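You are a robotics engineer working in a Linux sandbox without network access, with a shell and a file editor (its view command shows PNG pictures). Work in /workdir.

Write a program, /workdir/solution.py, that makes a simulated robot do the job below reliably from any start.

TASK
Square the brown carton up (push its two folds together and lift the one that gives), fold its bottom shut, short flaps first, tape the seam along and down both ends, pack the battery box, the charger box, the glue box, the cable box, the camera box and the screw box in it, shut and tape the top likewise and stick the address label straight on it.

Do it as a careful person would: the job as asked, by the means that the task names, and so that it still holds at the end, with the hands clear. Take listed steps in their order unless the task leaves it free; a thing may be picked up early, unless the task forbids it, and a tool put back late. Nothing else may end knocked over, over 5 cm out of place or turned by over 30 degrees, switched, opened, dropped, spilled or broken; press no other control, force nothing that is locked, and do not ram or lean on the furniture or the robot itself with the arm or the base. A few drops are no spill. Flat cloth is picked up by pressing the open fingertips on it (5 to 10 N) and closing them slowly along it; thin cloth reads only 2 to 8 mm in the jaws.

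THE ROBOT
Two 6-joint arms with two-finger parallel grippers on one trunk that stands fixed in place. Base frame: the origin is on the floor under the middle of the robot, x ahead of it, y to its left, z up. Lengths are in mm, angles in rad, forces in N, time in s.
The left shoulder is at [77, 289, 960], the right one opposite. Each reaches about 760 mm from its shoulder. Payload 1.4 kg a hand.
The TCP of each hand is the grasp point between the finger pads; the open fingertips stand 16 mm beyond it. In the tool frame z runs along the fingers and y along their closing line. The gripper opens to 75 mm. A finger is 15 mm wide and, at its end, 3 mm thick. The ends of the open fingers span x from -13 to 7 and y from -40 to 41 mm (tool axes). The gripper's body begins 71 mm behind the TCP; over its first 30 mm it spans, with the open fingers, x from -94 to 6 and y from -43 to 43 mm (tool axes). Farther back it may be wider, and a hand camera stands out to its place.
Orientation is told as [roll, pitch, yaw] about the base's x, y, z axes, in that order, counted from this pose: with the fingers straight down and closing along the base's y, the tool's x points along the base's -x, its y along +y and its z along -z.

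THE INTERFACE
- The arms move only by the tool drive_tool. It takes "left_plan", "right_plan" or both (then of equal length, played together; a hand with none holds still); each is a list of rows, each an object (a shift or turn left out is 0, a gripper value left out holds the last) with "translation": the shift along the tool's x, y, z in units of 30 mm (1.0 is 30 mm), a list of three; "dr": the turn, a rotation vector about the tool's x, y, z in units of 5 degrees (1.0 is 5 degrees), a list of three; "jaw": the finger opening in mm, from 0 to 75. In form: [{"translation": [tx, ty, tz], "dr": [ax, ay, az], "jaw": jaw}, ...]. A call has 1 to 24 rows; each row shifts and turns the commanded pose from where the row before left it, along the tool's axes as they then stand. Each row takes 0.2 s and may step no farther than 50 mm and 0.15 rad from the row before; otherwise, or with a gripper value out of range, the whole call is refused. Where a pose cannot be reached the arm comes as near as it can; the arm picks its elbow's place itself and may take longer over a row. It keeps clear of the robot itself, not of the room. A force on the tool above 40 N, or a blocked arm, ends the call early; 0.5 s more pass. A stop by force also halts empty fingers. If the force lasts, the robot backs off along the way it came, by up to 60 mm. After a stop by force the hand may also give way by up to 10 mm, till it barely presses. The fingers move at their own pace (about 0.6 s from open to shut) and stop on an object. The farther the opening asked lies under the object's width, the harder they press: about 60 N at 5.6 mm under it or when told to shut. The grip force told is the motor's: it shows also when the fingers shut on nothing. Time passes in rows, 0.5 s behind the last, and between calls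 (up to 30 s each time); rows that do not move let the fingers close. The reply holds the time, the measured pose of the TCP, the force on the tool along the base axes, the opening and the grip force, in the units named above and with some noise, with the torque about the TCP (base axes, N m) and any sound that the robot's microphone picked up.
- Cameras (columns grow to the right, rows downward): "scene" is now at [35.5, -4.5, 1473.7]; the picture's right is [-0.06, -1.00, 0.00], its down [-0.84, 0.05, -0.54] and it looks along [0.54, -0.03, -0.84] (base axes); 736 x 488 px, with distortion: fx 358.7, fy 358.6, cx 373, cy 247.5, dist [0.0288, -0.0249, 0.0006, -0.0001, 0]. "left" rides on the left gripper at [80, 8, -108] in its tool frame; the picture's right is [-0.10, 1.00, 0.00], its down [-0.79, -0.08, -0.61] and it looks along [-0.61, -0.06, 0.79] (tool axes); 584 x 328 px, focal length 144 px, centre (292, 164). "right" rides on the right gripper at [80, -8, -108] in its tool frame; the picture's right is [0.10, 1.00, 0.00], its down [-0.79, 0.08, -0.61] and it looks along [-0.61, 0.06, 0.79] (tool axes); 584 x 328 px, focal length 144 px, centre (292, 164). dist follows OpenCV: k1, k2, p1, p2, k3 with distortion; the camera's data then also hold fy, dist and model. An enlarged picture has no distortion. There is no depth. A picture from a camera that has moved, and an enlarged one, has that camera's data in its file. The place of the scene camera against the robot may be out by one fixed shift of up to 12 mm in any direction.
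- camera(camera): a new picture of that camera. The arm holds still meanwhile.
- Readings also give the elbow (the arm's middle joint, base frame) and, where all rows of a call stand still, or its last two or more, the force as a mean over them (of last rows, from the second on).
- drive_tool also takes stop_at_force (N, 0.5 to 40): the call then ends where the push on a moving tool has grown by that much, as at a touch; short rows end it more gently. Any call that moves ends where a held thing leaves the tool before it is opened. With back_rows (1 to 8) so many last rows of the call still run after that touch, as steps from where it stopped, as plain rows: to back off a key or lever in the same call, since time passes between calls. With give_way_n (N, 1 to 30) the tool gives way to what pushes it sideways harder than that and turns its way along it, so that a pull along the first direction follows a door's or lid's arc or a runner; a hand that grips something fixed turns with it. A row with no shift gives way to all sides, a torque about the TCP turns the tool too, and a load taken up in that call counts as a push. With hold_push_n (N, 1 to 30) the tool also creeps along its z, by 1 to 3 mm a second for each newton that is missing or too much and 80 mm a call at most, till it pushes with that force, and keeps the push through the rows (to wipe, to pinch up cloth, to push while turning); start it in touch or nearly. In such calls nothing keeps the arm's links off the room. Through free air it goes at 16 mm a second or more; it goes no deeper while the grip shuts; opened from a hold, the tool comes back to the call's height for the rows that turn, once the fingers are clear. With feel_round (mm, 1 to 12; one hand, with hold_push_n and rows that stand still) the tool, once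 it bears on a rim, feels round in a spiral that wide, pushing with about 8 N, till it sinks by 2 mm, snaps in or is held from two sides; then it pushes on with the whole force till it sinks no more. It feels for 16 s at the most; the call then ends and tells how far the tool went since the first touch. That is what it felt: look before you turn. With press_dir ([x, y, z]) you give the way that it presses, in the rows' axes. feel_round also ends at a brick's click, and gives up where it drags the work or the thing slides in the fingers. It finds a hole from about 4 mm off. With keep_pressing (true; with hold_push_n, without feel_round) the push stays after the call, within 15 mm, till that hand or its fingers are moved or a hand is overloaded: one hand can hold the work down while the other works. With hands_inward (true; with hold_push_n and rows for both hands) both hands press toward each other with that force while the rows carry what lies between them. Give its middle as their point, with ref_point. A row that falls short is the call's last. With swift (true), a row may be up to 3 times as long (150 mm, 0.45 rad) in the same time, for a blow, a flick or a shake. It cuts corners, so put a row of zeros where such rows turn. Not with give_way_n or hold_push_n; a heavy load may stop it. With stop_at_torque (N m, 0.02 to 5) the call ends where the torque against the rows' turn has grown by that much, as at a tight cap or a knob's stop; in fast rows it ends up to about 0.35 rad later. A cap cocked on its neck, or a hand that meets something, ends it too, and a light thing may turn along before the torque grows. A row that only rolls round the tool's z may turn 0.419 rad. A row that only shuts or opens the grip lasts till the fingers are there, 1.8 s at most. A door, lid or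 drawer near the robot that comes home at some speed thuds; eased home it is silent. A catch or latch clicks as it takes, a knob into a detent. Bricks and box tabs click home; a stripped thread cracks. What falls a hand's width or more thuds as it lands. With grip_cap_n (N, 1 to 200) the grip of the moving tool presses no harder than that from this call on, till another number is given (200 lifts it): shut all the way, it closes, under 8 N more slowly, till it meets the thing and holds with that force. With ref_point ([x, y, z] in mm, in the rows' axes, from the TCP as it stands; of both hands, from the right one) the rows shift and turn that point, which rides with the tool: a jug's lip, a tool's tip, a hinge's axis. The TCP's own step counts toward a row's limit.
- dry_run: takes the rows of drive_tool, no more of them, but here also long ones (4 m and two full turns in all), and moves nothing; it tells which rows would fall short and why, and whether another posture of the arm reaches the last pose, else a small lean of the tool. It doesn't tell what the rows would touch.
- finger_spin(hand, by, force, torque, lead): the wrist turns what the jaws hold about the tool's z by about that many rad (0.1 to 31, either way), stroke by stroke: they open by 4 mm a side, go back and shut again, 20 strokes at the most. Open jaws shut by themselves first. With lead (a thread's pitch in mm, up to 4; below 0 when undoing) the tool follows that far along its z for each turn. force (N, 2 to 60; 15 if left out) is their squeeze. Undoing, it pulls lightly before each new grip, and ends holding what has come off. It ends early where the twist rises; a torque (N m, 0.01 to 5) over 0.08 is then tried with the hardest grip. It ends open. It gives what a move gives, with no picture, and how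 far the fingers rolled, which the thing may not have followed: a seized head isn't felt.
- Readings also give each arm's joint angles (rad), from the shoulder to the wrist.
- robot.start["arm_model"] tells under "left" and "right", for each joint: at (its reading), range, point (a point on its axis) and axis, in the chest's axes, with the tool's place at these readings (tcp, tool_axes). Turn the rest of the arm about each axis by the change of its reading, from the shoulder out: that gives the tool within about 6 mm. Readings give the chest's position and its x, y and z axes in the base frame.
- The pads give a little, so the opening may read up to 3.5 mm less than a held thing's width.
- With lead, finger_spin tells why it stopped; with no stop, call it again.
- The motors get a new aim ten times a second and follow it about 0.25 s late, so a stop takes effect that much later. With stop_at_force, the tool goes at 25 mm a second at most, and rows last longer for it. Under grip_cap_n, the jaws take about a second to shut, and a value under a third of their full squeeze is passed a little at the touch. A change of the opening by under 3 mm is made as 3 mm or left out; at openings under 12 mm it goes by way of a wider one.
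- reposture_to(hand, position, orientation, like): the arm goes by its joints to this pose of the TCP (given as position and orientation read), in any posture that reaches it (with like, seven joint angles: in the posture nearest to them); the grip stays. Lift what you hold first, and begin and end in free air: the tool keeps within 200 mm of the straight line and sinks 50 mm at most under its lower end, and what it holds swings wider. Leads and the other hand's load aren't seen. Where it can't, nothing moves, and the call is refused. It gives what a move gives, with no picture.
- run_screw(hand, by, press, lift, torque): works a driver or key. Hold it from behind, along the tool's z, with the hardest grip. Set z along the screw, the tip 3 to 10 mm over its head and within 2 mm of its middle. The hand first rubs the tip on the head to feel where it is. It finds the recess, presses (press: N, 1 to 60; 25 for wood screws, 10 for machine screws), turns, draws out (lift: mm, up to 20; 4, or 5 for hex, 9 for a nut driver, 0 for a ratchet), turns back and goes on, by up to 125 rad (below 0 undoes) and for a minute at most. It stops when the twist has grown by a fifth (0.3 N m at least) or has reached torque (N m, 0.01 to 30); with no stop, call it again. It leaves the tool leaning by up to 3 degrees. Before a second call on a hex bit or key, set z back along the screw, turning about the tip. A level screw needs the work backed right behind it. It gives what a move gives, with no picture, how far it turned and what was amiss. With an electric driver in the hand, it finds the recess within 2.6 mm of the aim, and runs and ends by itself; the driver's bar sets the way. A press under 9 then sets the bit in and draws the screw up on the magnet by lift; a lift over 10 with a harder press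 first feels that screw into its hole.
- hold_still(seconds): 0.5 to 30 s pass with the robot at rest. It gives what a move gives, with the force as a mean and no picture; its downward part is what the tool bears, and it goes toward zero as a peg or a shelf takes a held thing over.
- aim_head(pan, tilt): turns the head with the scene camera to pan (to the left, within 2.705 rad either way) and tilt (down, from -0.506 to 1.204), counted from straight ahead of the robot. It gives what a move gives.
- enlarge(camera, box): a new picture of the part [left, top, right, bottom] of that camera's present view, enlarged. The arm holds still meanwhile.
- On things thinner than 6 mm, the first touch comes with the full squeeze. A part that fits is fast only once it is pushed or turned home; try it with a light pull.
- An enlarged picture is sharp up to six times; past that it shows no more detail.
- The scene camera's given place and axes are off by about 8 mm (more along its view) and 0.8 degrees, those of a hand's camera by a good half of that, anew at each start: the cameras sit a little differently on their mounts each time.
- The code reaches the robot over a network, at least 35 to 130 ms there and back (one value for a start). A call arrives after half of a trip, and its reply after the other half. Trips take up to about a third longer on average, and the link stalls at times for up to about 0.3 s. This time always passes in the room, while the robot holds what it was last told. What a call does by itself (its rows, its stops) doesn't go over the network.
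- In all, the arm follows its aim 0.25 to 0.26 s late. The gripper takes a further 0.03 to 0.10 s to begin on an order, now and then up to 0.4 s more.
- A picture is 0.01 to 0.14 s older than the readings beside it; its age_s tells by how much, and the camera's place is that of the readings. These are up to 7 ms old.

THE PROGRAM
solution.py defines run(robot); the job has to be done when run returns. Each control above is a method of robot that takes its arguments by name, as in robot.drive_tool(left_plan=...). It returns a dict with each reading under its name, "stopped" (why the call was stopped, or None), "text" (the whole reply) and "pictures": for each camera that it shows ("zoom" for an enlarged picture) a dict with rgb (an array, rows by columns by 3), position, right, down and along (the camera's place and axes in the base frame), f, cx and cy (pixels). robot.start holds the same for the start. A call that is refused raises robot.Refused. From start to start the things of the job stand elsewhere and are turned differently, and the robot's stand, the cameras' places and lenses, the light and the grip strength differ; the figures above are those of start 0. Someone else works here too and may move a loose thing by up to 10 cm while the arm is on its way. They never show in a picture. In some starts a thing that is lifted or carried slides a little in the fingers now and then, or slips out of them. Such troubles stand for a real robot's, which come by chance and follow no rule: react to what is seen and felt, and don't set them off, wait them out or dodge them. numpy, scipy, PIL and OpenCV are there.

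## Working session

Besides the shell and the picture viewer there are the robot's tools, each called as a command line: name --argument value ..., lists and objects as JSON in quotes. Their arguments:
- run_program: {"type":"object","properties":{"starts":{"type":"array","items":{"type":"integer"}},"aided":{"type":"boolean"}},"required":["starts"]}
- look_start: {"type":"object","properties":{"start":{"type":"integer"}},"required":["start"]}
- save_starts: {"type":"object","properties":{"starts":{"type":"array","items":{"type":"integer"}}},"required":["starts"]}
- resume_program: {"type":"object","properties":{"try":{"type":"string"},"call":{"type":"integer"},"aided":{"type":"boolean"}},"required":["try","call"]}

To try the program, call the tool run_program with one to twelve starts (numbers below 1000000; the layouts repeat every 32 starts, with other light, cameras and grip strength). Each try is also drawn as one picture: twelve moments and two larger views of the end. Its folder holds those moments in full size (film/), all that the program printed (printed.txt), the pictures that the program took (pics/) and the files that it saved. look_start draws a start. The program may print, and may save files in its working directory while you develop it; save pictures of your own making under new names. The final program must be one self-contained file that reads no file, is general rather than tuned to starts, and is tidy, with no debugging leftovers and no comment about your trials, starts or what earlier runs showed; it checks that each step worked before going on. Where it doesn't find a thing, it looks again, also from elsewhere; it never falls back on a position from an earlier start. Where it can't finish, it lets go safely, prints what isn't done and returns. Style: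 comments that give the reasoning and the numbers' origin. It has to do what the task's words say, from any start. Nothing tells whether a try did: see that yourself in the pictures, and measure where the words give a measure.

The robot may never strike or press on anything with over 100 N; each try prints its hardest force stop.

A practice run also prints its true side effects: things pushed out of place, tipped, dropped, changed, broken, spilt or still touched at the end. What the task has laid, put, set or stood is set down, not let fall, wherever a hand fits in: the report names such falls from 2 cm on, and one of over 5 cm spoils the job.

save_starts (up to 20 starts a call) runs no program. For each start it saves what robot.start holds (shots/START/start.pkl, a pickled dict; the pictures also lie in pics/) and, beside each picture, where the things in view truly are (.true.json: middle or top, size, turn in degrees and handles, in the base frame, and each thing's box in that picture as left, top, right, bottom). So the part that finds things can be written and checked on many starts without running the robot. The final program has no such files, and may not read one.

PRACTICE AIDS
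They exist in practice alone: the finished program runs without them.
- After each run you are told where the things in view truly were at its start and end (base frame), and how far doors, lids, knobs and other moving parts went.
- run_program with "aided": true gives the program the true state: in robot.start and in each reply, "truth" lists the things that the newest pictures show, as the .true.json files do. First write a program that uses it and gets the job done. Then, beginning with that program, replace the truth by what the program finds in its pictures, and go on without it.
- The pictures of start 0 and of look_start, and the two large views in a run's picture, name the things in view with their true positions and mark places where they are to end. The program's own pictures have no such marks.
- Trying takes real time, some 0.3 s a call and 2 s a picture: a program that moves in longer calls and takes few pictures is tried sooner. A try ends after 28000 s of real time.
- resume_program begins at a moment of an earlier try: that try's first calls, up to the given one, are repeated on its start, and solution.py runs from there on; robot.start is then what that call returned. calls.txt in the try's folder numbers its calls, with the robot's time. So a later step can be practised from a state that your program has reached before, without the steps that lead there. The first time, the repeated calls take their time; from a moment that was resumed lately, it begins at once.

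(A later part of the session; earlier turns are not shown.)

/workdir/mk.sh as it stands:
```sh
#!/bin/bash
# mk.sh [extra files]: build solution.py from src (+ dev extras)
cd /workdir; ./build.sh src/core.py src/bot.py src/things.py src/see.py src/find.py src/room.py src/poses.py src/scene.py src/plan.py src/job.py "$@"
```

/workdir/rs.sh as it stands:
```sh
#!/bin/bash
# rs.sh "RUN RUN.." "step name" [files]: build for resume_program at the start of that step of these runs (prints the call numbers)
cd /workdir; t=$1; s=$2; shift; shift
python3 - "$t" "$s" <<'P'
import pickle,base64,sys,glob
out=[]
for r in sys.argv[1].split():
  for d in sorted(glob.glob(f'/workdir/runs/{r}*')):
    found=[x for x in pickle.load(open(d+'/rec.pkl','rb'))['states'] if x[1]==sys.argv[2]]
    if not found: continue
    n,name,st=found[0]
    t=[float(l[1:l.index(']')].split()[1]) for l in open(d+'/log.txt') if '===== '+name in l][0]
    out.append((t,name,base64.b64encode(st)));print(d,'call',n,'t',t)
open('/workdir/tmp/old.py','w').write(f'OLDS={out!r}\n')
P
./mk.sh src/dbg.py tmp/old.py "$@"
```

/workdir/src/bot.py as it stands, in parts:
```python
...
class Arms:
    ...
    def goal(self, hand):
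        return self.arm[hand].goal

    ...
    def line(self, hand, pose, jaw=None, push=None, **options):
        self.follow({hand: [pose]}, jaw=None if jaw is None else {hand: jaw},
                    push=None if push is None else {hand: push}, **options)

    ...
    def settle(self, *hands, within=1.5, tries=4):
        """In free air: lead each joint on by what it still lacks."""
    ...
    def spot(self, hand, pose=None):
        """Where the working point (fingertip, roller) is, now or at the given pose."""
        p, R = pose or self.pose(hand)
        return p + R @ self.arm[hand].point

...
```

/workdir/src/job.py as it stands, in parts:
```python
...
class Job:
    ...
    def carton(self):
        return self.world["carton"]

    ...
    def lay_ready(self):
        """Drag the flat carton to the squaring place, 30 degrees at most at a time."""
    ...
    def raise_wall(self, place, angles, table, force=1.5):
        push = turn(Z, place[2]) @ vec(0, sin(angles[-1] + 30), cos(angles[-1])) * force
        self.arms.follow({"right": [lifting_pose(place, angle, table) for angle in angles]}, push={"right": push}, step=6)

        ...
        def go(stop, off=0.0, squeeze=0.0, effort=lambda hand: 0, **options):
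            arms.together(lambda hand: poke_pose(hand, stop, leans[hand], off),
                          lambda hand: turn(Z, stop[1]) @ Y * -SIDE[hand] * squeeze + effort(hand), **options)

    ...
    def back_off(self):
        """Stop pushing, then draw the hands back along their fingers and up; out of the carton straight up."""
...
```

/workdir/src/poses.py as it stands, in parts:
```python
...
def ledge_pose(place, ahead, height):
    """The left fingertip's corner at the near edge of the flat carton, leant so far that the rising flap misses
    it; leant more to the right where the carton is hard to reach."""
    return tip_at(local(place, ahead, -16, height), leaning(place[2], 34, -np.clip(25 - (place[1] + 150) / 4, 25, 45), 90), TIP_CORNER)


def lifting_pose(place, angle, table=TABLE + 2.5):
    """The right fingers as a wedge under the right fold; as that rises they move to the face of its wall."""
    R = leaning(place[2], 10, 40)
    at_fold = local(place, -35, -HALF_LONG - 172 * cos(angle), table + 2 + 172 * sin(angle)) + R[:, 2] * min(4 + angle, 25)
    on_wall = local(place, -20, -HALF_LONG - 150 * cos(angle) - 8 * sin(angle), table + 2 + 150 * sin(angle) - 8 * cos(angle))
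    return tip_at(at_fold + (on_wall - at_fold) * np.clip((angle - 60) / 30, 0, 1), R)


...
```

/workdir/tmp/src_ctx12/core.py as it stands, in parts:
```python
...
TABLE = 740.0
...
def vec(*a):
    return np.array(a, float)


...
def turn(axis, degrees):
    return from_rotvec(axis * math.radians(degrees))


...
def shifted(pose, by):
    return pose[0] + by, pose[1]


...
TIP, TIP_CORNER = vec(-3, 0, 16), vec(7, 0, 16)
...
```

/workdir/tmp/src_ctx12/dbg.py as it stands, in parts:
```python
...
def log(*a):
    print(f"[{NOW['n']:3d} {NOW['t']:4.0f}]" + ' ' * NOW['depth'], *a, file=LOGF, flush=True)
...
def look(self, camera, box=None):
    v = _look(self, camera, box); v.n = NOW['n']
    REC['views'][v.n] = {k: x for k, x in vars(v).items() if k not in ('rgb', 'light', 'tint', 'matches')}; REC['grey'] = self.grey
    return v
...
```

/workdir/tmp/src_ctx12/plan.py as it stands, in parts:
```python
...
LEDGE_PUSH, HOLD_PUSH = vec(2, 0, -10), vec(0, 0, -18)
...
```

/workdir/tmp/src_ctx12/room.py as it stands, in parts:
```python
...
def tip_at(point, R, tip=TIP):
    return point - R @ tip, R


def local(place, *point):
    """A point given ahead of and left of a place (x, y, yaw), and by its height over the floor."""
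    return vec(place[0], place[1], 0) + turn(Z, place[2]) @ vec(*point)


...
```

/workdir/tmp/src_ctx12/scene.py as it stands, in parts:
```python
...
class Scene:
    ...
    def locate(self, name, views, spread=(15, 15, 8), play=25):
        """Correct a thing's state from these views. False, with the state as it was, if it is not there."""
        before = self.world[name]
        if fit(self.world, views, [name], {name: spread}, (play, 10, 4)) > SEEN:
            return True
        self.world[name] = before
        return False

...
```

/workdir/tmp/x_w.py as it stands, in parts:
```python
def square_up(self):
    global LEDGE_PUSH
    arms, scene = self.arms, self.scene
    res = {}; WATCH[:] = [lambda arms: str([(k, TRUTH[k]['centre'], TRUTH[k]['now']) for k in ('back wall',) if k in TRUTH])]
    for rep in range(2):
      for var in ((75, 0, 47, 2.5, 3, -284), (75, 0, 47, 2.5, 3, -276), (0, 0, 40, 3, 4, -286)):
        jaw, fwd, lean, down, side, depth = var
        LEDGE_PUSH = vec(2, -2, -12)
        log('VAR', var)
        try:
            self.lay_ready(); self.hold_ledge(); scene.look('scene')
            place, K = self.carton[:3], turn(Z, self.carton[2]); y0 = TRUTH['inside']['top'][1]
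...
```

```bash
cd /workdir && grep -v '> \|FIT' runs/083_start6/log.txt | grep 'VAR\|P\[ *-*[0-9]* *-*[0-9]* *-*[1-9][0-9]*\]' | grep -v 'l:.*r:' | sed "s/('back wall', //" | tr -s ' ' | cut -c1-110 | head -24; ls runs/083_start6/pics | grep png | tr '\n' ' '
```

```text
[ 2 155] VAR (75, 0, 47, 2.5, 3, -284)
[ 32 211] m5 l:[336 -85 737] lag[ 4 -2 4] P[ 2 -2 -12] w0 [[475.0, -245.0, 752.0], 178.0)]
[ 36 216] m4 r:[ 423 -379 736] lag[-1 -1 3] P[ 0 0 -2] w75 [[475.0, -245.0, 752.0], 178.0)]
[ 37 220] m15 r:[ 426 -359 737] lag[-2 1 0] P[ 0 3 -2] w75 [[475.0, -245.0, 752.0], 177.8)]
[ 41 221] m5 r:[ 425 -354 756] lag[-1 4 0] P[0 1 2] w75 [[475.0, -242.0, 774.0], 170.5)]
[ 48 229] VAR (75, 0, 47, 2.5, 3, -276)
[ 67 258] m5 l:[329 -85 735] lag[ 7 -2 7] P[ 2 -2 -12] w0 [[475.0, -245.0, 752.0], 178.0)]
[ 73 265] m4 r:[ 420 -383 736] lag[-1 1 3] P[ 0 0 -2] w75 [[475.0, -245.0, 752.0], 178.0)]
[ 74 270] m21 r:[ 421 -348 737] lag[-1 -4 0] P[ 0 3 -2] w75 [[476.0, -232.0, 752.0], 178.0)]
[ 78 272] m6 r:[ 421 -345 761] lag[-2 -6 -5] P[0 1 2] w75 [[476.0, -228.0, 767.0], 178.0)]
[ 85 280] VAR (0, 0, 40, 3, 4, -286)
[117 337] m5 l:[342 -88 738] lag[ 4 -2 4] P[ 2 -2 -12] w0 [[480.0, -244.0, 752.0], 178.0)]
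[122 344] m4 r:[ 429 -382 736] lag[2 0 3] P[ 0 0 -3] w0 [[480.0, -244.0, 752.0], 178.0)]
[123 347] m14 r:[ 432 -362 737] lag[-1 0 -2] P[ 0 4 -3] w0 [[480.0, -244.0, 752.0], 178.0)]
[127 349] m5 r:[ 433 -360 762] lag[-1 4 -5] P[0 2 3] w0 [[480.0, -241.0, 775.0], 169.9)]
[134 357] VAR (75, 0, 47, 2.5, 3, -284)
[154 386] m5 l:[336 -85 735] lag[ 6 -2 7] P[ 2 -2 -12] w0 [[481.0, -244.0, 752.0], 178.0)]
[160 394] m4 r:[ 422 -383 736] lag[2 2 3] P[ 0 0 -2] w74 [[481.0, -244.0, 752.0], 178.0)]
[161 397] m15 r:[ 426 -355 737] lag[-1 -3 -1] P[ 0 3 -2] w74 [[481.0, -239.0, 752.0], 178.0)]
[165 399] m5 r:[ 425 -347 761] lag[ 1 -4 -6] P[0 1 2] w74 [[480.0, -231.0, 768.0], 178.0)]
[172 407] VAR (75, 0, 47, 2.5, 3, -276)
[206 467] m5 l:[338 -89 738] lag[4 0 3] P[ 2 -2 -12] w0 [[482.0, -243.0, 752.0], 178.0)]
[212 474] m4 r:[ 439 -383 737] lag[-7 2 2] P[ 0 0 -2] w75 [[482.0, -243.0, 752.0], 178.0)]
[213 479] m21 r:[ 436 -357 737] lag[-3 6 -1] P[ 0 3 -2] w75 [[482.0, -243.0, 754.0], 177.2)]
113_right.png 115_scene.png 118_zoom.png 135_zoom.png 139_left.png 151_scene.png 156_right.png 157_zoom.png 158_scene.png 160_right.png 161_scene.png 171_zoom.png 174_left.png 188_scene.png 195_right.png 196_zoom.png 197_scene.png 199_right.png 200_scene.png 210_zoom.png 226_zoom.png 229_left.png 242_scene.png 248_right.png 249_zoom.png 250_scene.png 252_right.png 253_scene.png 262_zoom.png 266_left.png 280_scene.png 287_right.png 288_zoom.png 289_scene.png 291_right.png 292_scene.png 301_zoom.png 317_zoom.png 320_left.png 334_scene.png 341_right.png 342_zoom.png 343_scene.png 345_right.png 346_scene.png 355_zoom.png 358_left.png 371_scene.png 378_right.png 379_zoom.png 380_scene.png 382_right.png 383_scene.png 
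```

```bash
cd /workdir; cat > tmp/x_w.py <<'E'
def square_up(self):
    arms, scene = self.arms, self.scene
    res = {}
    for rep in range(5):
      for var in ((-129, -126, 1), (-128, -122, 0)):
        log('VAR', var)
        try:
            self.lay_ready()
            arms.arm["left"].point = TIP_CORNER
            scene.go("left", ledge_pose(self.carton, -150, TABLE + 30), jaw=0, but=["carton"])
            scene.locate("carton", [scene.look("left")], (4, 4, 1), play=10); scene.look('scene')
            place, K = self.carton[:3], turn(Z, self.carton[2]); p0 = vec(*TRUTH['inside']['top'])
            arms.line("left", ledge_pose(place, -150, TABLE + 10), step=10)
            arms.settle("left")
            arms.line("left", ledge_pose(place, -150, TABLE - 5), step=4)
            table = arms.spot("left")[2]
            arms.line("left", ledge_pose(place, -150, table - 3), push=K @ LEDGE_PUSH, rows=4); pressed = arms.spot("left")[2]
            arms.line("left", ledge_pose(place, -150, table), push=0 * Z, rows=3)
            for ahead in (-146, var[0]):
                arms.line("left", ledge_pose(place, ahead, table + 6), step=4)
                arms.settle("left", within=1, tries=3)
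            arms.line("left", ledge_pose(place, var[1], table + var[2]), step=2)
            arms.line("left", arms.goal("left"), push=K @ LEDGE_PUSH, rows=4)
            up = arms.spot("left")[2] - pressed; p1 = vec(*TRUTH['inside']['top'])
            place = np.r_[local(place, 4, 0, 0)[:2], place[2]]
            beside = shifted(lifting_pose(place, 0), -K @ Y * 17)
            scene.go("right", shifted(beside, 30 * Z), jaw=0, but=["carton"])
            arms.line("right", shifted(beside, 10 * Z), step=10)
            arms.settle("right", within=2, tries=2)
            arms.line("right", shifted(beside, -3 * Z), push=-3 * Z, step=4)
            table = arms.spot("right")[2]
            arms.line("right", tip_at(local(place, -35, -286, table), beside[1]), push=K @ vec(0, 4, -3), step=1.5)
            self.raise_wall(place, (3, 6, 10), table, 3)
            res.setdefault(var, []).append(f"up{up:.1f} dx{(p1-p0)[0]:.0f} dy{TRUTH['inside']['top'][1] - p1[1]:.0f} lw{TRUTH['left wall']['now']:.0f}")
            arms.line('right', shifted(lifting_pose(place, 0), -6 * Y + 2 * Z), push=0 * Z, step=5)
            arms.line('right', shifted(beside, 14 * Z), step=8)
        except Failed as e:
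            res.setdefault(var, []).append(str(e)[:70])
        self.back_off()
    for k, v in res.items(): print(k, v)
Job.square_up = square_up
STOP_AFTER = 'square the carton up'
Job.return_gun = lambda self: None
_run2 = run
def run(robot):
    import builtins
    p = builtins.print
    globals()['print'] = lambda *a, **k: None if str(a[0]).startswith('Not done') else p(*a, **k)
    _run2(robot)
E
./rs.sh "080" "square the carton up" tmp/x_w.py >/dev/null
```

```text
(no output)
```

resume_program --try "runs/080_start6" --call 91 --aided true

```text
start 6: the program ran to its end; ended at 834 s after 423 calls; force stops 0; side effects: none; picture: runs/084_start6/film.png
truly, at the start (base frame, mm): battery box middle [377.0, 176.0, 749.0], turned -175.0 degrees; brown carton inside top [395.0, -55.0, 828.0], turned -90.0 degrees; charger box middle [277.0, 219.0, 757.0], turned 88.0 degrees; glue box middle [316.0, 311.0, 753.0], turned 32.0 degrees; cable box middle [499.0, 123.0, 752.0], turned 109.0 degrees; camera box middle [470.0, 236.0, 751.0], turned 79.0 degrees; screw box middle [525.0, 360.0, 750.0], turned -80.0 degrees; address label middle [615.0, 200.0, 815.0], turned -90.0 degrees; brown carton front bottom flap middle [346.0, -55.0, 742.0], turned to 0.0 degrees (shut 90.0, open 0.0); brown carton left bottom flap middle [350.0, -20.0, 749.0], turned to 0.0 degrees (shut 90.0, open 0.0); brown carton back bottom flap middle [346.0, -225.0, 752.0], turned to 0.0 degrees (shut 90.0, open 0.0); brown carton left wall middle [440.0, -20.0, 749.0], turned to 2.0 degrees (shut 90.0, open 0.0); brown carton back wall middle [440.0, -225.0, 752.0], turned to 178.0 degrees (shut 90.0, open 0.0); brown carton left top flap middle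 [530.0, -20.0, 749.0], turned to 0.0 degrees (shut 90.0, open 0.0); brown carton back top flap middle [534.0, -225.0, 752.0], turned to 0.0 degrees (shut 90.0, open 0.0); label feeder middle [641.0, 200.0, 777.0], turned -90.0 degrees
truly, at the end (base frame, mm): brown carton middle [499.0, -78.0, 742.0], turned -89.0 degrees; battery box middle [377.0, 176.0, 749.0], turned -175.0 degrees; brown carton inside top [454.0, -79.0, 829.0], turned -89.0 degrees; charger box middle [274.0, 452.0, 757.0], turned -90.0 degrees; glue box middle [316.0, 311.0, 753.0], turned 32.0 degrees; cable box middle [349.0, 452.0, 752.0], turned 90.0 degrees; camera box middle [470.0, 236.0, 751.0], turned 79.0 degrees; screw box middle [525.0, 360.0, 750.0], turned -80.0 degrees; address label middle [615.0, 200.0, 815.0], turned -90.0 degrees; red tape gun middle [459.0, -572.0, 769.0], turned 20.0 degrees; brown carton right bottom flap middle [412.0, -284.0, 745.0], turned to -0.0 degrees (shut 90.0, open 0.0)
truly, parts that move: brown carton front bottom flap turns from 90 (shut) to 0 (open) degrees: 0 at the start, -0.1 to 0.1 on the way, -0 at the end; brown carton left bottom flap turns from 90 (shut) to 0 (open) degrees: 0 at the start, -0.5 to 0.3 on the way, -0.3 at the end; brown carton back bottom flap turns from 90 (shut) to 0 (open) degrees: 0 at the start, 0 to 0.2 on the way, 0.2 at the end; brown carton left wall turns from 90 (shut) to 0 (open) degrees: 2 at the start, 2 to 10.7 on the way, 2 at the end; brown carton back wall turns from 90 (shut) to 0 (open) degrees: 178 at the start, 169.3 to 178 on the way, 178 at the end; brown carton left top flap turns from 90 (shut) to 0 (open) degrees: 0 at the start, 0 to 0.1 on the way, 0.1 at the end; brown carton back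 top flap turns from 90 (shut) to 0 (open) degrees: 0 at the start, 0 to 0.2 on the way, 0.2 at the end; brown carton right wall turns from 90 (shut) to 0 (open) degrees: 2 at the start, 2 to 10.7 on the way, 2 at the end
(-129, -126, 1) ['up2.1 dx4 dy3 lw10', 'up2.1 dx2 dy2 lw11', 'up2.3 dx3 dy3 lw10', 'up1.8 dx3 dy2 lw10', 'up2.4 dx5 dy2 lw9']
(-128, -122, 0) ['up2.5 dx6 dy4 lw10', 'up1.8 dx6 dy4 lw11', 'up1.7 dx5 dy4 lw10', 'up1.6 dx9 dy2 lw10', 'up2.8 dx7 dy2 lw10']
```

```bash
cd /workdir && wc -l src/*.py && cat mk.sh && cat tmp/ed.py && cat src/job.py
```

```text
   221 src/bot.py
   154 src/core.py
   109 src/dbg.py
   119 src/dev.py
    83 src/find.py
   714 src/job.py
   200 src/plan.py
   175 src/poses.py
    84 src/room.py
   230 src/scene.py
   211 src/see.py
   106 src/things.py
  2406 total
#!/bin/bash
# mk.sh [extra files]: build solution.py from src (+ dev extras)
cd /workdir; ./build.sh src/core.py src/bot.py src/things.py src/see.py src/find.py src/room.py src/poses.py src/scene.py src/plan.py src/job.py "$@"
def sub(f,a,b,n=1):
    s=open(f'/workdir/src/{f}.py').read();assert s.count(a)==n,(f,a,s.count(a));open(f'/workdir/src/{f}.py','w').write(s.replace(a,b))
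def between(f,a,b,new):
    s=open(f'/workdir/src/{f}.py').read();i=s.index(a);j=s.index(b,i+1);open(f'/workdir/src/{f}.py','w').write(s[:i]+new+s[j:])


# ---------------------------------------------------------------- the job

class Job:
    def __init__(self, robot):
        self.robot, self.arms = robot, Arms(robot)
        self.scene = Scene(robot, self.arms)
        self.world, self.plan = self.scene.world, None
        self.held, self.packed, self.gun_home = {}, set(), None

    @property
    def carton(self):
        return self.world["carton"]

    @property
    def tipped(self):
        return round(self.carton[TIPPED])

    def expect(self, entries, values):
        """Note what a move should have done to the carton, so that the next look seeks it there."""
        state = self.carton.copy()
        state[entries] = values
        self.world["carton"] = state

    def flaps(self, short):
        """The entries of the state for the short or the long flaps that are uppermost."""
        return np.array([0, 2]) + (4 if self.tipped == 1 else 8) + (0 if short else 1)

    def check_carton(self, *others):
        """Look at the carton with the arms out of the way; one that holds the gun is aside already."""
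        self.scene.rest(*(hand for hand in HANDS if hand == "left" or hand not in self.held))
        self.scene.see_carton(*others)

    def confirm_carton(self):
        """Someone may have moved it while the hands were on their way."""
        before = self.carton
        if not self.scene.locate("carton", [self.scene.look_closer("carton")], (8, 8, 3), play=15) or distance(before, self.carton) > 12:
            raise Failed("the carton is not where it was")
        self.world["carton"] = before

    # ---- taking and putting

    def holds(self, hand):
        """Whether the hand still has its load; a lost one is forgotten."""
        if hand in self.held and self.held[hand][0] != "label" and self.arms.width(hand) < 10:
            print(f"the {self.held[hand][0]} has slipped out")
            self.forget(hand)
        return hand in self.held

    def forget(self, hand):
        arm = self.arms.arm[hand]
        arm.load, arm.point, arm.carried = (0.0, np.zeros(3)), TIP, EMPTY
        self.held.pop(hand, None)

    def note_grip(self, hand, name, grasp):
        arm, held = self.arms.arm[hand], inverse(grasp)
        self.held[hand] = name, grasp
        self.scene.on_table.discard(name)
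        if name == "gun":
            arm.load, arm.carried = (GUN_WEIGHT, held[0] + held[1] @ GUN_BALANCE), gun_balls(held)
        else:
            arm.carried = box_balls(name, held)

    def best_grasp(self, name, grasps):
        blocks = self.scene.blocks(name)
        return best_of(grasps, lambda grasp: self.plan.grasp_room(name, self.world[name], grasp, blocks))

    def take(self, name, grasp):
        """Pick a thing up. False if it has been moved, so that the grasp must be chosen anew."""
        arms, scene, hand = self.arms, self.scene, hand_for(name)
        planned, width = compose(frame_of(name, self.world[name]), grasp), width_in(name, grasp)
        jaw = best_of((width + 24, width + 14), lambda jaw: 2 * scene.room(hand, planned, scene.blocks(name), jaw=jaw))[0]
        scene.go(hand, shifted(planned, 55 * Z), jaw=min(jaw, 75))
        if not scene.locate(name, [scene.look(hand)], play=15):
            scene.rest(hand)
            scene.find(name)
            return False
        pose = compose(frame_of(name, self.world[name]), grasp)
        if np.any(np.array(apart(pose, planned)) > (12, 8)):
            return False
        arms.line(hand, shifted(pose, 28 * Z), step=15)
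        arms.settle(hand, tries=3)
        arms.line(hand, pose, step=8)
        arms.settle(hand, within=3, tries=1)
        # The fingers centre the thing between them; any other miss stays in the grasp.
        miss = pose[1].T @ (arms.pose(hand)[0] - pose[0]) * (1, 0, 1)
        arms.grip(hand, 0, grip_cap_n=200 if name == "gun" else 40)
        if not 10 < arms.grip(hand, 0) < width + 8:
            arms.grip(hand, min(jaw, 75))
            arms.shift(hand, 55 * Z, step=15)
            raise Failed(f"the fingers did not close on the {name}")
        self.note_grip(hand, name, shifted(grasp, grasp[1] @ miss))
        arms.shift(hand, 55 * Z, step=12)
        return self.holds(hand)

    def set_down(self, hand, pose, opening):
        """From just above to 2 mm lower than the pose, so that the load stands before the fingers open."""
        self.arms.line(hand, shifted(pose, -2 * Z), step=4)
        if not self.holds(hand):
            raise Failed("the load was lost on the way")
        self.forget(hand)
        self.arms.grip(hand, min(self.arms.width(hand) + opening, 75), grip_cap_n=200)

    def put(self, hand, place):
        name, grasp = self.held[hand]
        pose = compose(frame_of(name, place), grasp)
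        self.scene.go(hand, shifted(pose, 55 * Z))
        self.arms.line(hand, shifted(pose, 14 * Z), step=12)
        self.arms.settle(hand, within=2.5, tries=2)
        self.set_down(hand, pose, 16)
        self.world[name] = np.array(place[:3])
        self.scene.on_table.add(name)
        self.arms.shift(hand, 55 * Z, step=15)
        self.scene.locate(name, [self.scene.look(hand)], play=15)

    def draw_in(self, name):
        """A box that is too far off to grasp is drawn toward the shoulder by a fingertip that presses on it."""
        arms, scene, blocks = self.arms, self.scene, self.scene.blocks(name)
        (start, K), up = frame_of(name, self.world[name]), BOXES[name][2] * Z
        facing = heading(start - vec(60, 300, 0))

        def stops(length, aside, lean, roll):
            way = [start - t * length * turn(Z, facing + aside) @ X for t in (0, 0.33, 0.67, 1)]
            return way, [tip_at(point + up, leaning(facing, lean, 0, roll)) for point in way]

        def rating(option):
            way, poses = stops(*option)
            return min(*(gap(box_balls(name, (point, K)), blocks) / 8 for point in way[1:]), *(scene.room("left", pose, blocks) for pose in poses))

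        option, mark = best_of(itertools.product((100, 70, 45), (0, 25, -25, 50, -50), (40, 50, 58), (70, -70)), rating)
        if mark < -0.3:
            raise Failed(f"the {name} lies out of reach")
        poses = stops(*option)[1]
        scene.go("left", shifted(poses[0], 40 * Z), jaw=0)
        arms.line("left", shifted(poses[0], 12 * Z), step=12)
        arms.settle("left", within=2.5, tries=2)
        arms.bear("left", poses[0], -4.5 * Z, step=4)
        arms.shift("left", poses[-1][0] - poses[0][0], step=8)
        arms.shift("left", 35 * Z, push=0 * Z, step=9)
        self.world[name] = np.r_[stops(*option)[0][-1][:2], self.world[name][2]]
        if not scene.locate(name, [scene.look("left")], (15, 15, 15)):
            scene.on_table.discard(name)

    def refind(self, name):
        """Seek a thing that is neither in a hand nor known to be on the table."""
        if name not in self.scene.on_table and not self.holds(hand_for(name)):
            self.scene.rest()
            self.scene.find(name)

    def park(self, name):
        """Move a box or the gun out of the way of the work, if possible to where it can be taken upright."""
        hand = hand_for(name)
        for _ in range(6):
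            self.refind(name)
            if self.holds(hand):
                return self.put(hand, self.plan.parking(*self.held[hand])[0])
            grasps, blocks = grasps_for(name), self.scene.blocks(name)
            marks = [min(self.plan.grasp_room(name, self.world[name], grasp, blocks), 0.6) for grasp in grasps]
            likely = [grasps[k] for k in np.argsort(np.negative(marks), kind="stable")[:4] if marks[k] > 0]
            if likely:
                self.take(name, best_of(likely, lambda grasp: 0.4 + self.plan.parking(name, grasp)[1])[0])
            elif name in BOXES:
                self.draw_in(name)
        raise Failed(f"the {name} could not be picked up")

    def fetch(self, name):
        """Take a box or the gun with the upright grasp that its use needs."""
        for _ in range(5):
            self.refind(name)
            if self.holds(hand_for(name)):
                return
            grasp, mark = self.best_grasp(name, grasps_for(name, upright=True))
            if mark < 0.1:
                self.park(name)
            else:
                self.take(name, grasp)
        raise Failed(f"the {name} could not be picked up")

    # ---- getting ready

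    def look_round(self):
        self.arms.start_afresh()
        self.scene.survey()
        self.plan, self.gun_home = Plan(self.scene), self.world["gun"].copy()

    def make_room(self):
        """Things in the way go first, the leftmost before the others; then the boxes that cannot be taken upright."""
        for name, _ in list(self.held.values()):
            self.park(name)
        for limit, names in ((0, ("gun", *BOXES)), (0.6, BOXES)):
            for name in sorted(names, key=lambda name: -self.world[name][1]):
                self.refind(name)
                if self.plan.out_of_the_way(name, self.world[name]) < limit:
                    self.park(name)

    def see_flat(self):
        self.scene.rest()
        if not self.scene.locate("carton", [self.scene.look_closer("carton")], play=40):
            self.scene.find("carton")
            self.scene.turn_right_way_round(self.scene.look_closer("carton"))

    def slide_flat(self, end):
        """Two fingertips press on the flat carton, 4 N each, and take it along."""
        arms, start = self.arms, self.carton[:3]
        across, blocks = turn(Z, -(start[2] + wrap(end[2] - start[2]) / 2)) @ Y, self.scene.blocks("carton")

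        def poses(hand, option):
            spot = vec(0, -HALF_WIDE, TABLE + 2 * CARD) + SIDE[hand] * option[0] * across
            way = [local(flat_between(start, end, t), *spot) for t in np.linspace(0, 1, 5)]
            facing = heading(way[2] - vec(60, 300 * SIDE[hand], 0))
            return [tip_at(point, leaning(facing, option[1], 0, 60 * SIDE[hand])) for point in way]

        def rating(hand, option):
            return min(self.scene.room(hand, pose, blocks, (0, 0, -4)) for pose in poses(hand, option)[::2])

        spreads = (150, 110) if abs(across[1]) > 0.8 else (110,)
        ways = both(lambda hand: poses(hand, best_of(itertools.product(spreads, (15, 30, 45, 0, 55)), functools.partial(rating, hand))[0]))
        for hand in HANDS:
            self.scene.go(hand, shifted(ways[hand][0], 35 * Z), jaw=0)
        arms.together(lambda hand: shifted(ways[hand][0], 12 * Z), step=12)
        arms.together(lambda hand: ways[hand][0], lambda hand: -4 * Z, step=4)
        slip = both(lambda hand: (arms.spot(hand) - arms.spot(hand, ways[hand][0])) * (1, 1, 0))
        arms.follow(both(lambda hand: [shifted(pose, slip[hand]) for pose in ways[hand][1:]]), step=8)
        for _ in range(2):
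            # Friction holds the soft arms back: they go on by what they lack.
            lack = both(lambda hand: (arms.spot(hand, ways[hand][-1]) + slip[hand] - arms.spot(hand)) * (1, 1, 0))
            arms.together(lambda hand: shifted(arms.goal(hand), 0.8 * lack[hand]), step=6)
        arms.together(lambda hand: shifted(arms.goal(hand), -arms.lag(hand) * (1, 1, 0)))
        arms.together(lambda hand: shifted(arms.goal(hand), 35 * Z), lambda hand: 0 * Z, step=9)
        self.expect(slice(3), end)

    def lay_ready(self):
        """Drag the flat carton to the squaring place, 30 degrees at most at a time."""
        self.see_flat()
        stops = self.plan.drag_route(self.carton[:3]) if distance(self.carton, self.plan.squaring) > 12 else []
        for stop in stops:
            for _ in range(8):
                if distance(self.carton, stop) < (12 if stop is stops[-1] else 25):
                    break
                self.slide_flat(flat_between(self.carton, stop, 30 / max(30, abs(wrap(stop[2] - self.carton[2])))))
                self.see_flat()
            else:
                raise Failed("the flat carton does not follow the fingers")

    # ---- squaring up

    def hold_ledge(self):
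        """The lower layer's flap juts 4 mm beyond the upper one's, with a gap between them: the left fingertip feels
        for the table, goes into that gap and holds the lower layer down."""
        arms, scene = self.arms, self.scene
        arms.arm["left"].point = TIP_CORNER
        scene.go("left", ledge_pose(self.carton, -150, TABLE + 30), jaw=0, but=["carton"] if self.carton[WALLS] < 10 else ())
        if not scene.locate("carton", [scene.look("left")], (4, 4, 1), play=10):
            raise Failed("the carton is not where it was")
        place = self.carton[:3]
        arms.line("left", ledge_pose(place, -150, TABLE + 10), step=10)
        arms.settle("left")
        arms.line("left", ledge_pose(place, -150, TABLE - 5), step=4)
        table = arms.spot("left")[2]
        for ahead in (-146, -129):
            arms.line("left", ledge_pose(place, ahead, table + 6), step=4)
            arms.settle("left", within=1, tries=3)
        arms.line("left", ledge_pose(place, -129, table + 3), push=turn(Z, place[2]) @ LEDGE_PUSH, rows=5)

    def raise_wall(self, place, angles, table, force=1.5):
        push = turn(Z, place[2]) @ vec(0, sin(angles[-1] + 30), cos(angles[-1])) * force
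        self.arms.follow({"right": [lifting_pose(place, angle, table) for angle in angles]}, push={"right": push}, step=6)

    def square_once(self):
        arms, scene, table = self.arms, self.scene, TABLE + 2.5
        self.hold_ledge()
        place, walls, K = self.carton[:3], self.carton[WALLS], turn(Z, self.carton[2])
        if walls < 25:
            beside = shifted(lifting_pose(place, 0), -K @ Y * 17)
            scene.go("right", shifted(beside, 30 * Z), jaw=0, but=["carton"])
            arms.line("right", shifted(beside, 10 * Z), step=10)
            arms.settle("right", within=2, tries=2)
            arms.line("right", shifted(beside, -3 * Z), push=-3 * Z, step=4)
            table = arms.spot("right")[2]
            # Slowly, or the fingertip sticks on the table and then jumps at the card.
            arms.line("right", tip_at(local(place, -35, -286, table), beside[1]), push=K @ vec(0, 4, -3), step=1.5)
            self.raise_wall(place, (3, 6, 10), table, 3)
< truncated lines 305-435 >
...ries, 88)
        self.check_carton()

    def crease_long_flaps(self):
        """Held shut for a while, they spring back to about 53 degrees: near enough for one hand to shut both."""
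        arms, place, top, entries = self.arms, self.carton[:3], TOP[self.tipped], self.flaps(short=False)

        def pose_of(hand, angle, off=3.0):
            return long_flap_pose(hand, place, top, angle, off)

        def normal_of(hand, angle):
            return turn(Z, place[2]) @ vec(SIDE[hand] * cos(angle), 0, -sin(angle))

        first = min(self.carton[entries]) - 3
        self.come_to_flaps(pose_of, normal_of, first)
        self.fold(pose_of, normal_of, np.linspace(first, 90, 7), 5, 8)
        arms.together(lambda hand: pose_of(hand, 90), lambda hand: -9 * Z, rows=2)
        arms.hold(7)
        away = both(lambda hand: turn(Z, place[2]) @ Y * SIDE[hand])
        arms.together(lambda hand: pose_of(hand, 90), lambda hand: 0 * Z, rows=2)
        arms.follow(both(lambda hand: [pose_of(hand, 70), pose_of(hand, 50, 8), pose_of(hand, 30, 15),
                                       shifted(pose_of(hand, 30, 15), 150 * away[hand] + 30 * Z)]), step=12)
        self.expect(entries, 53)
        self.check_carton()
        if min(self.carton[entries]) < 30:
            raise Failed("a long flap springs back too far")

    def fold_flaps(self):
        """A short flap that stands a few degrees too high jams the long ones, so a second try begins with it too."""
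        self.check_carton()
        self.move_to(self.plan.tipping if self.tipped == 1 else self.plan.packing)
        if self.carton[self.flaps(short=False)].max() < 25:
            self.fold_short_flaps()
        self.crease_long_flaps()

    # ---- tape

    def see_gun_in_hand(self):
        if not self.holds("right"):
            raise Failed("the tape gun was lost")
        views = [self.scene.look("right"), self.scene.look_closer("slip")]
        if not self.scene.locate("slip", views, (3, 1, 3, 2, 6, 3), play=15):
            raise Failed("the tape gun does not sit in the hand as it should")
        held = gun_in_hand(self.world["slip"])
        self.note_grip("right", "gun", inverse(held))
        self.arms.arm["right"].point = held[0] + held[1] @ ROLLER
        return held

    def shut_long_flaps(self, place, top):
        """The open left fingers come down astride the seam and close in as the flaps go down."""
        arms = self.arms
        arms.arm["left"].point = TIP_CORNER
        self.scene.go("left", straddle_pose(place, top, 75), jaw=75)
        self.confirm_carton()
        arms.settle("left", within=2, tries=2)
        arms.line("left", straddle_pose(place, top, 44), step=10, jaw=68)
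        if self.carton[self.flaps(short=False)].min() < 80:
            for above, jaw, force in ((32, 58, 5), (18, 48, 9)):
                arms.line("left", straddle_pose(place, top, above), push=-force * Z, step=6, jaw=jaw, rows=2)
        arms.bear("left", straddle_pose(place, top, 0), HOLD_PUSH, step=6, jaw=42)
        if arms.spot("left")[2] > top + 13:
            raise Failed("the long flaps do not go down")
        self.expect(self.flaps(short=False), 90)

    def lay_tape(self):
        """Up the far right end wall, along the seam and down the other end, never leaving the card: tape holds only
        where the roller has pressed it, and is cut some 80 mm beyond the last such place. The soft hold lets the
        carton slide a little, so both edges are found by feel."""
        arms, scene, place, top = self.arms, self.scene, self.carton[:3], TOP[self.tipped]
        K, held, aside = turn(Z, place[2]), inverse(self.held["right"][1]), 0.0

        def roll(along, height, pitch, push=(0, 0), step=7):
            nonlocal aside
            arms.line("right", taping_pose(place, held, along, height, pitch, aside), push=K @ vec(0, *push), step=step, swing=4)
            if not self.holds("right"):
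                raise Failed("the tape gun was lost")
            off, along, height = K.T @ (arms.spot("right") - vec(*place[:2], 0))
            aside = np.clip(aside - 0.5 * off, -14, 14)
            return along, height

        scene.go("right", taping_pose(place, held, -190, top - 20, 25))
        self.shut_long_flaps(place, top)
        roll(-160, top - 55, 25, step=15)
        held = self.see_gun_in_hand()
        roll(-150, top - 55, 25)
        arms.settle("right", within=3)
        wall, _ = roll(-135, top - 55, 25, (5.5, 0), step=4)
        wall, _ = roll(min(wall, -130), top - 21, 25, (5.5, 0))
        # The arm yields 8 mm a newton, and the roller would shoot that far past the edge: so it eases off first.
        for up in range(-10, 24, 5):
            along, _ = roll(wall, top + up, 25, (2, 0))
            if along > wall + 10:
                break
        _, height = roll(max(along, wall + 18), top + 10, 25, (0, -6))
        for along in (60, 105):
            _, height = roll(wall + along, height, 20, (1, -6))
        # The tape now holds the flaps; the left hand makes way and holds the carton by the far flap.
        arms.shift("left", 40 * Z, push=0 * Z, step=10)
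        arms.arm["left"].point = TIP
        scene.go("left", pin_pose(place, top, 30), jaw=0, but=["carton"])
        arms.bear("left", pin_pose(place, top, -4), HOLD_PUSH, step=6)
        for along, pitch in ((140, 10), (175, 0), (205, -25), (235, -50)):
            _, height = roll(wall + along, height, pitch, (1, -6))
        for beyond in range(245, 285, 4):
            along, lower = roll(wall + beyond, height, -55, (1, -4))
            if lower < height - 8:
                break
        along, _ = roll(along, lower - 5, -58, (-5.5, -1))
        along, _ = roll(along, top - 30, -58, (-5.5, -1))
        for down in (1, 3, 4):
            along, height = roll(along, top - 55, -58, (-5.5, -down))
            if height < top - 48:
                break
        roll(along + 25, top - 55, -45)
        roll(along + 42, top - 58, -25)
        roll(along + 42, top + 55, -25, step=12)
        arms.shift("left", vec(0, 30, 40), push=0 * Z, step=12)
        self.expect(self.flaps(short=True), 90)

    def tape(self):
        self.check_carton()
        if self.holds("right") and distance(self.carton, self.plan.taping) > 14:
            self.put("right", self.world["gun"])
        if not self.holds("right"):
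            self.move_to(self.plan.taping)
            self.world["slip"] = np.zeros(6)
            self.fetch("gun")
            self.check_carton()
        self.lay_tape()
        self.scene.rest("left")
        self.put("right", self.world["gun"])
        self.check_carton()
        if not self.scene.sees_tape(TOP[self.tipped]):
            raise Failed("the tape does not run along the seam and down both ends")

    # ---- packing

    def over_carton(self):
        """The left hand's pose above the open top."""
        return best_of((entry_pose(self.carton, lean) for lean in (12, 18, 24, 30)), lambda pose: self.scene.room("left", pose, []))[0]

    def pack(self, name):
        arms, scene = self.arms, self.scene
        if name in self.packed:
            return
        self.check_carton()
        if name not in scene.on_table and not self.holds("left"):
            # It has slipped out of the fingers, maybe over the carton.
            scene.go("left", self.over_carton())
            if scene.sees_inside(name):
                return self.packed.add(name)
        if self.holds("left") and distance(self.carton, self.plan.packing) > 14:
            self.park(name)
        self.move_to(self.plan.packing)
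        self.fetch(name)
        entry, inside = self.over_carton(), packing_pose(self.carton, name, self.held["left"][1])
        scene.go("left", entry)
        if not self.holds("left"):
            raise Failed("the load was lost on the way")
        self.confirm_carton()
        arms.settle("left", within=3, tries=2)
        arms.line("left", blend(entry, inside, 0.8), step=15)
        self.packed.add(name)
        arms.line("left", shifted(inside, 10 * Z), step=10)
        self.set_down("left", inside, 13)
        arms.line("left", blend(inside, entry, 0.2), step=8)
        arms.line("left", entry, step=20)
        if not scene.sees_inside(name):
            scene.rest()
            if scene.seek(name):
                self.packed.remove(name)
                raise Failed("the box lies on the table")

    # ---- label

    def take_label(self):
        arms, scene, plan = self.arms, self.scene, self.plan
        self.check_carton()
        if not scene.locate("label", [scene.look_closer("label")], (8, 8, 3)):
            scene.find("label")
        if plan.labelling_needs(self.carton[:3])[1] < 0.5:
            self.move_to(plan.choose(places_near(self.carton, range(325, 461, 15), range(-20, -261, -20), range(0, 61, 15)), plan.labelling_needs))
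        place, grasp = self.world["label"], plan.label_grasp(self.carton)[0]
        scene.go("left", label_pose(place, -95, LABEL_HEIGHT + 10, *grasp), jaw=26)
        arms.line("left", label_pose(place, -75, LABEL_HEIGHT, *grasp), step=12)
        arms.settle("left")
        arms.line("left", label_pose(place, LABEL_GRIP, LABEL_HEIGHT, *grasp), step=6)
        arms.settle("left", tries=2)
        arms.grip("left", 0)
        self.held["left"] = "label", grasp[0]
        arms.follow({"left": [label_pose(place, LABEL_GRIP - back, LABEL_HEIGHT + up, *grasp) for back, up in ((10, 8), (30, 25), (60, 60), (100, 150))]}, step=7)
        # It hangs on from the fingertips, sagging a little.
        arms.arm["left"].carried = np.array([(0, 0.2 * grasp[0] / 90 * z, 16 + z, 38) for z in (30, 70)])

    def stick_label(self):
        arms, scene = self.arms, self.scene
        if not self.holds("left"):
            self.take_label()
        top, spot, roll = TOP[3], label_spot(self.carton), self.held["left"][1]
        scene.go("left", label_pose(spot, -11, top + 110, roll))
        arms.line("left", label_pose(spot, -11, top + 88, roll))
        arms.settle("left")
        arms.follow({"left": [label_pose(spot, along, top + up, roll) for along, up in ((-11, 70), (-21, 55), (-31, 35), (-39, 15), (-42, 5))]}, step=6)
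        arms.arm["left"].carried = EMPTY

        def dab(along, across, then=lambda: None):
            arms.line("right", dab_pose(spot, along, across, 12), step=15)
            arms.line("right", dab_pose(spot, along, across), push=-4 * Z, step=4)
            then()
            arms.line("right", dab_pose(spot, along, across, 12), push=0 * Z, step=6)

        def let_go():
            arms.grip("left", 14)
            arms.line("left", label_pose(spot, -85, top + 8, roll), step=5)
            self.forget("left")

        scene.go("right", dab_pose(spot, 42, 0, 40), jaw=0)
        dab(42, 0, let_go)
        arms.line("left", label_pose(spot, -130, top + 50, roll))
        scene.rest("left")
        for along, across in ((0, 0), (-42, 22), (-42, -22), (42, -22), (42, 22)):
            dab(along, across)
        arms.shift("right", 40 * Z)
        self.check_carton()
        self.world["label"] = np.r_[spot, top]
        if not scene.locate("label", [scene.look_closer("carton")]):
            raise Failed("the label is not on the carton")

    def return_gun(self):
        for _ in range(4):
            self.refind("gun")
            if self.holds("right"):
                self.put("right", self.gun_home)
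            # Well within the 50 mm and 30 degrees that are allowed.
            if np.linalg.norm((self.world["gun"] - self.gun_home)[:2]) < 25 and abs(wrap(self.world["gun"][2] - self.gun_home[2])) < 15:
                return
            blocks = self.scene.blocks("gun")
            self.take("gun", best_of(grasps_for("gun"), lambda grasp: min(self.plan.grasp_room("gun", state, grasp, blocks)
                                                                         for state in (self.world["gun"], self.gun_home)))[0])
        raise Failed("the tape gun could not be put back")

    # ---- the whole

    def free_hands(self):
        """Whatever is still held is laid down."""
        if self.holds("left") and self.held["left"][0] in BOXES:
            self.park(self.held["left"][0])
        self.scene.rest()

    def steps(self):
        def closing(end):
            return [(f"fold the {end} flaps", self.fold_flaps), (f"tape the {end}", self.tape)]

        return [("look round", self.look_round), ("make room", self.make_room), ("square the carton up", self.square_up),
                ("turn its bottom up", lambda: self.tip_till(1)), *closing("bottom"), ("stand it upright", lambda: self.tip_till(3)),
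                *((f"pack the {name} box", functools.partial(self.pack, name)) for name in BOXES),
                *closing("top"), ("stick the label on", self.stick_label)]

    def back_off(self):
        """Stop pushing, then draw the hands back along their fingers and up; out of the carton straight up."""
        arms = self.arms
        arms.together(arms.pose, lambda hand: 0 * Z, rows=3)
        for hand in HANDS:
            if not self.holds(hand):
                self.forget(hand)
            p, R = arms.goal(hand)
            if hand == "left" and self.tipped == 3 and p[2] < TOP[3] + 60 and gap(np.array([(*p, 0)]), [self.scene.block_of("carton")]) < -15 \
                    and self.carton[self.flaps(short=True)].max() < 45:
                arms.line(hand, self.over_carton(), step=12)
                continue
            options = [(p - back * R[:, 2] + up * Z, R) for back, up in ((35, 35), (0, 45), (40, 0), (0, 0))]
            if self.held.get(hand, "-")[0] == "gun" and abs(R[2, 2]) < 0.5:
                # The roller comes off an end wall first.
                outward = turn(Z, self.carton[2]) @ Y
                outward *= np.sign(outward @ (arms.spot(hand) - local(self.carton, 0, 0, 0)))
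                options = [(p + out * outward + up * Z, R) for out, up in ((25, 70), (0, 70), (0, 0))]
            arms.line(hand, best_of(options, lambda pose: 1 + self.scene.room(hand, pose, []))[0], step=12)

    def attempt(self, name, step):
        """Each step begins by looking, so after a mishap it can simply be begun again."""
        for _ in range(4):
            try:
                step()
                return True
            except (Failed, self.robot.Refused) as trouble:
                print(f"{name}: {trouble}")
            try:
                self.back_off()
            except (Failed, self.robot.Refused) as trouble:
                print(f"backing off: {trouble}")
        return False


def run(robot):
    job = Job(robot)
    steps = job.steps()
    while steps and job.attempt(*steps[0]):
        del steps[0]
    tidying = [("put the tape gun back", job.return_gun)] * (job.gun_home is not None) + [("clear the hands", job.free_hands)]
    steps += [step for step in tidying if not job.attempt(*step)]
    print("Not done: " + "; ".join(name for name, _ in steps) if steps else "The parcel is packed, taped and labelled.")
```

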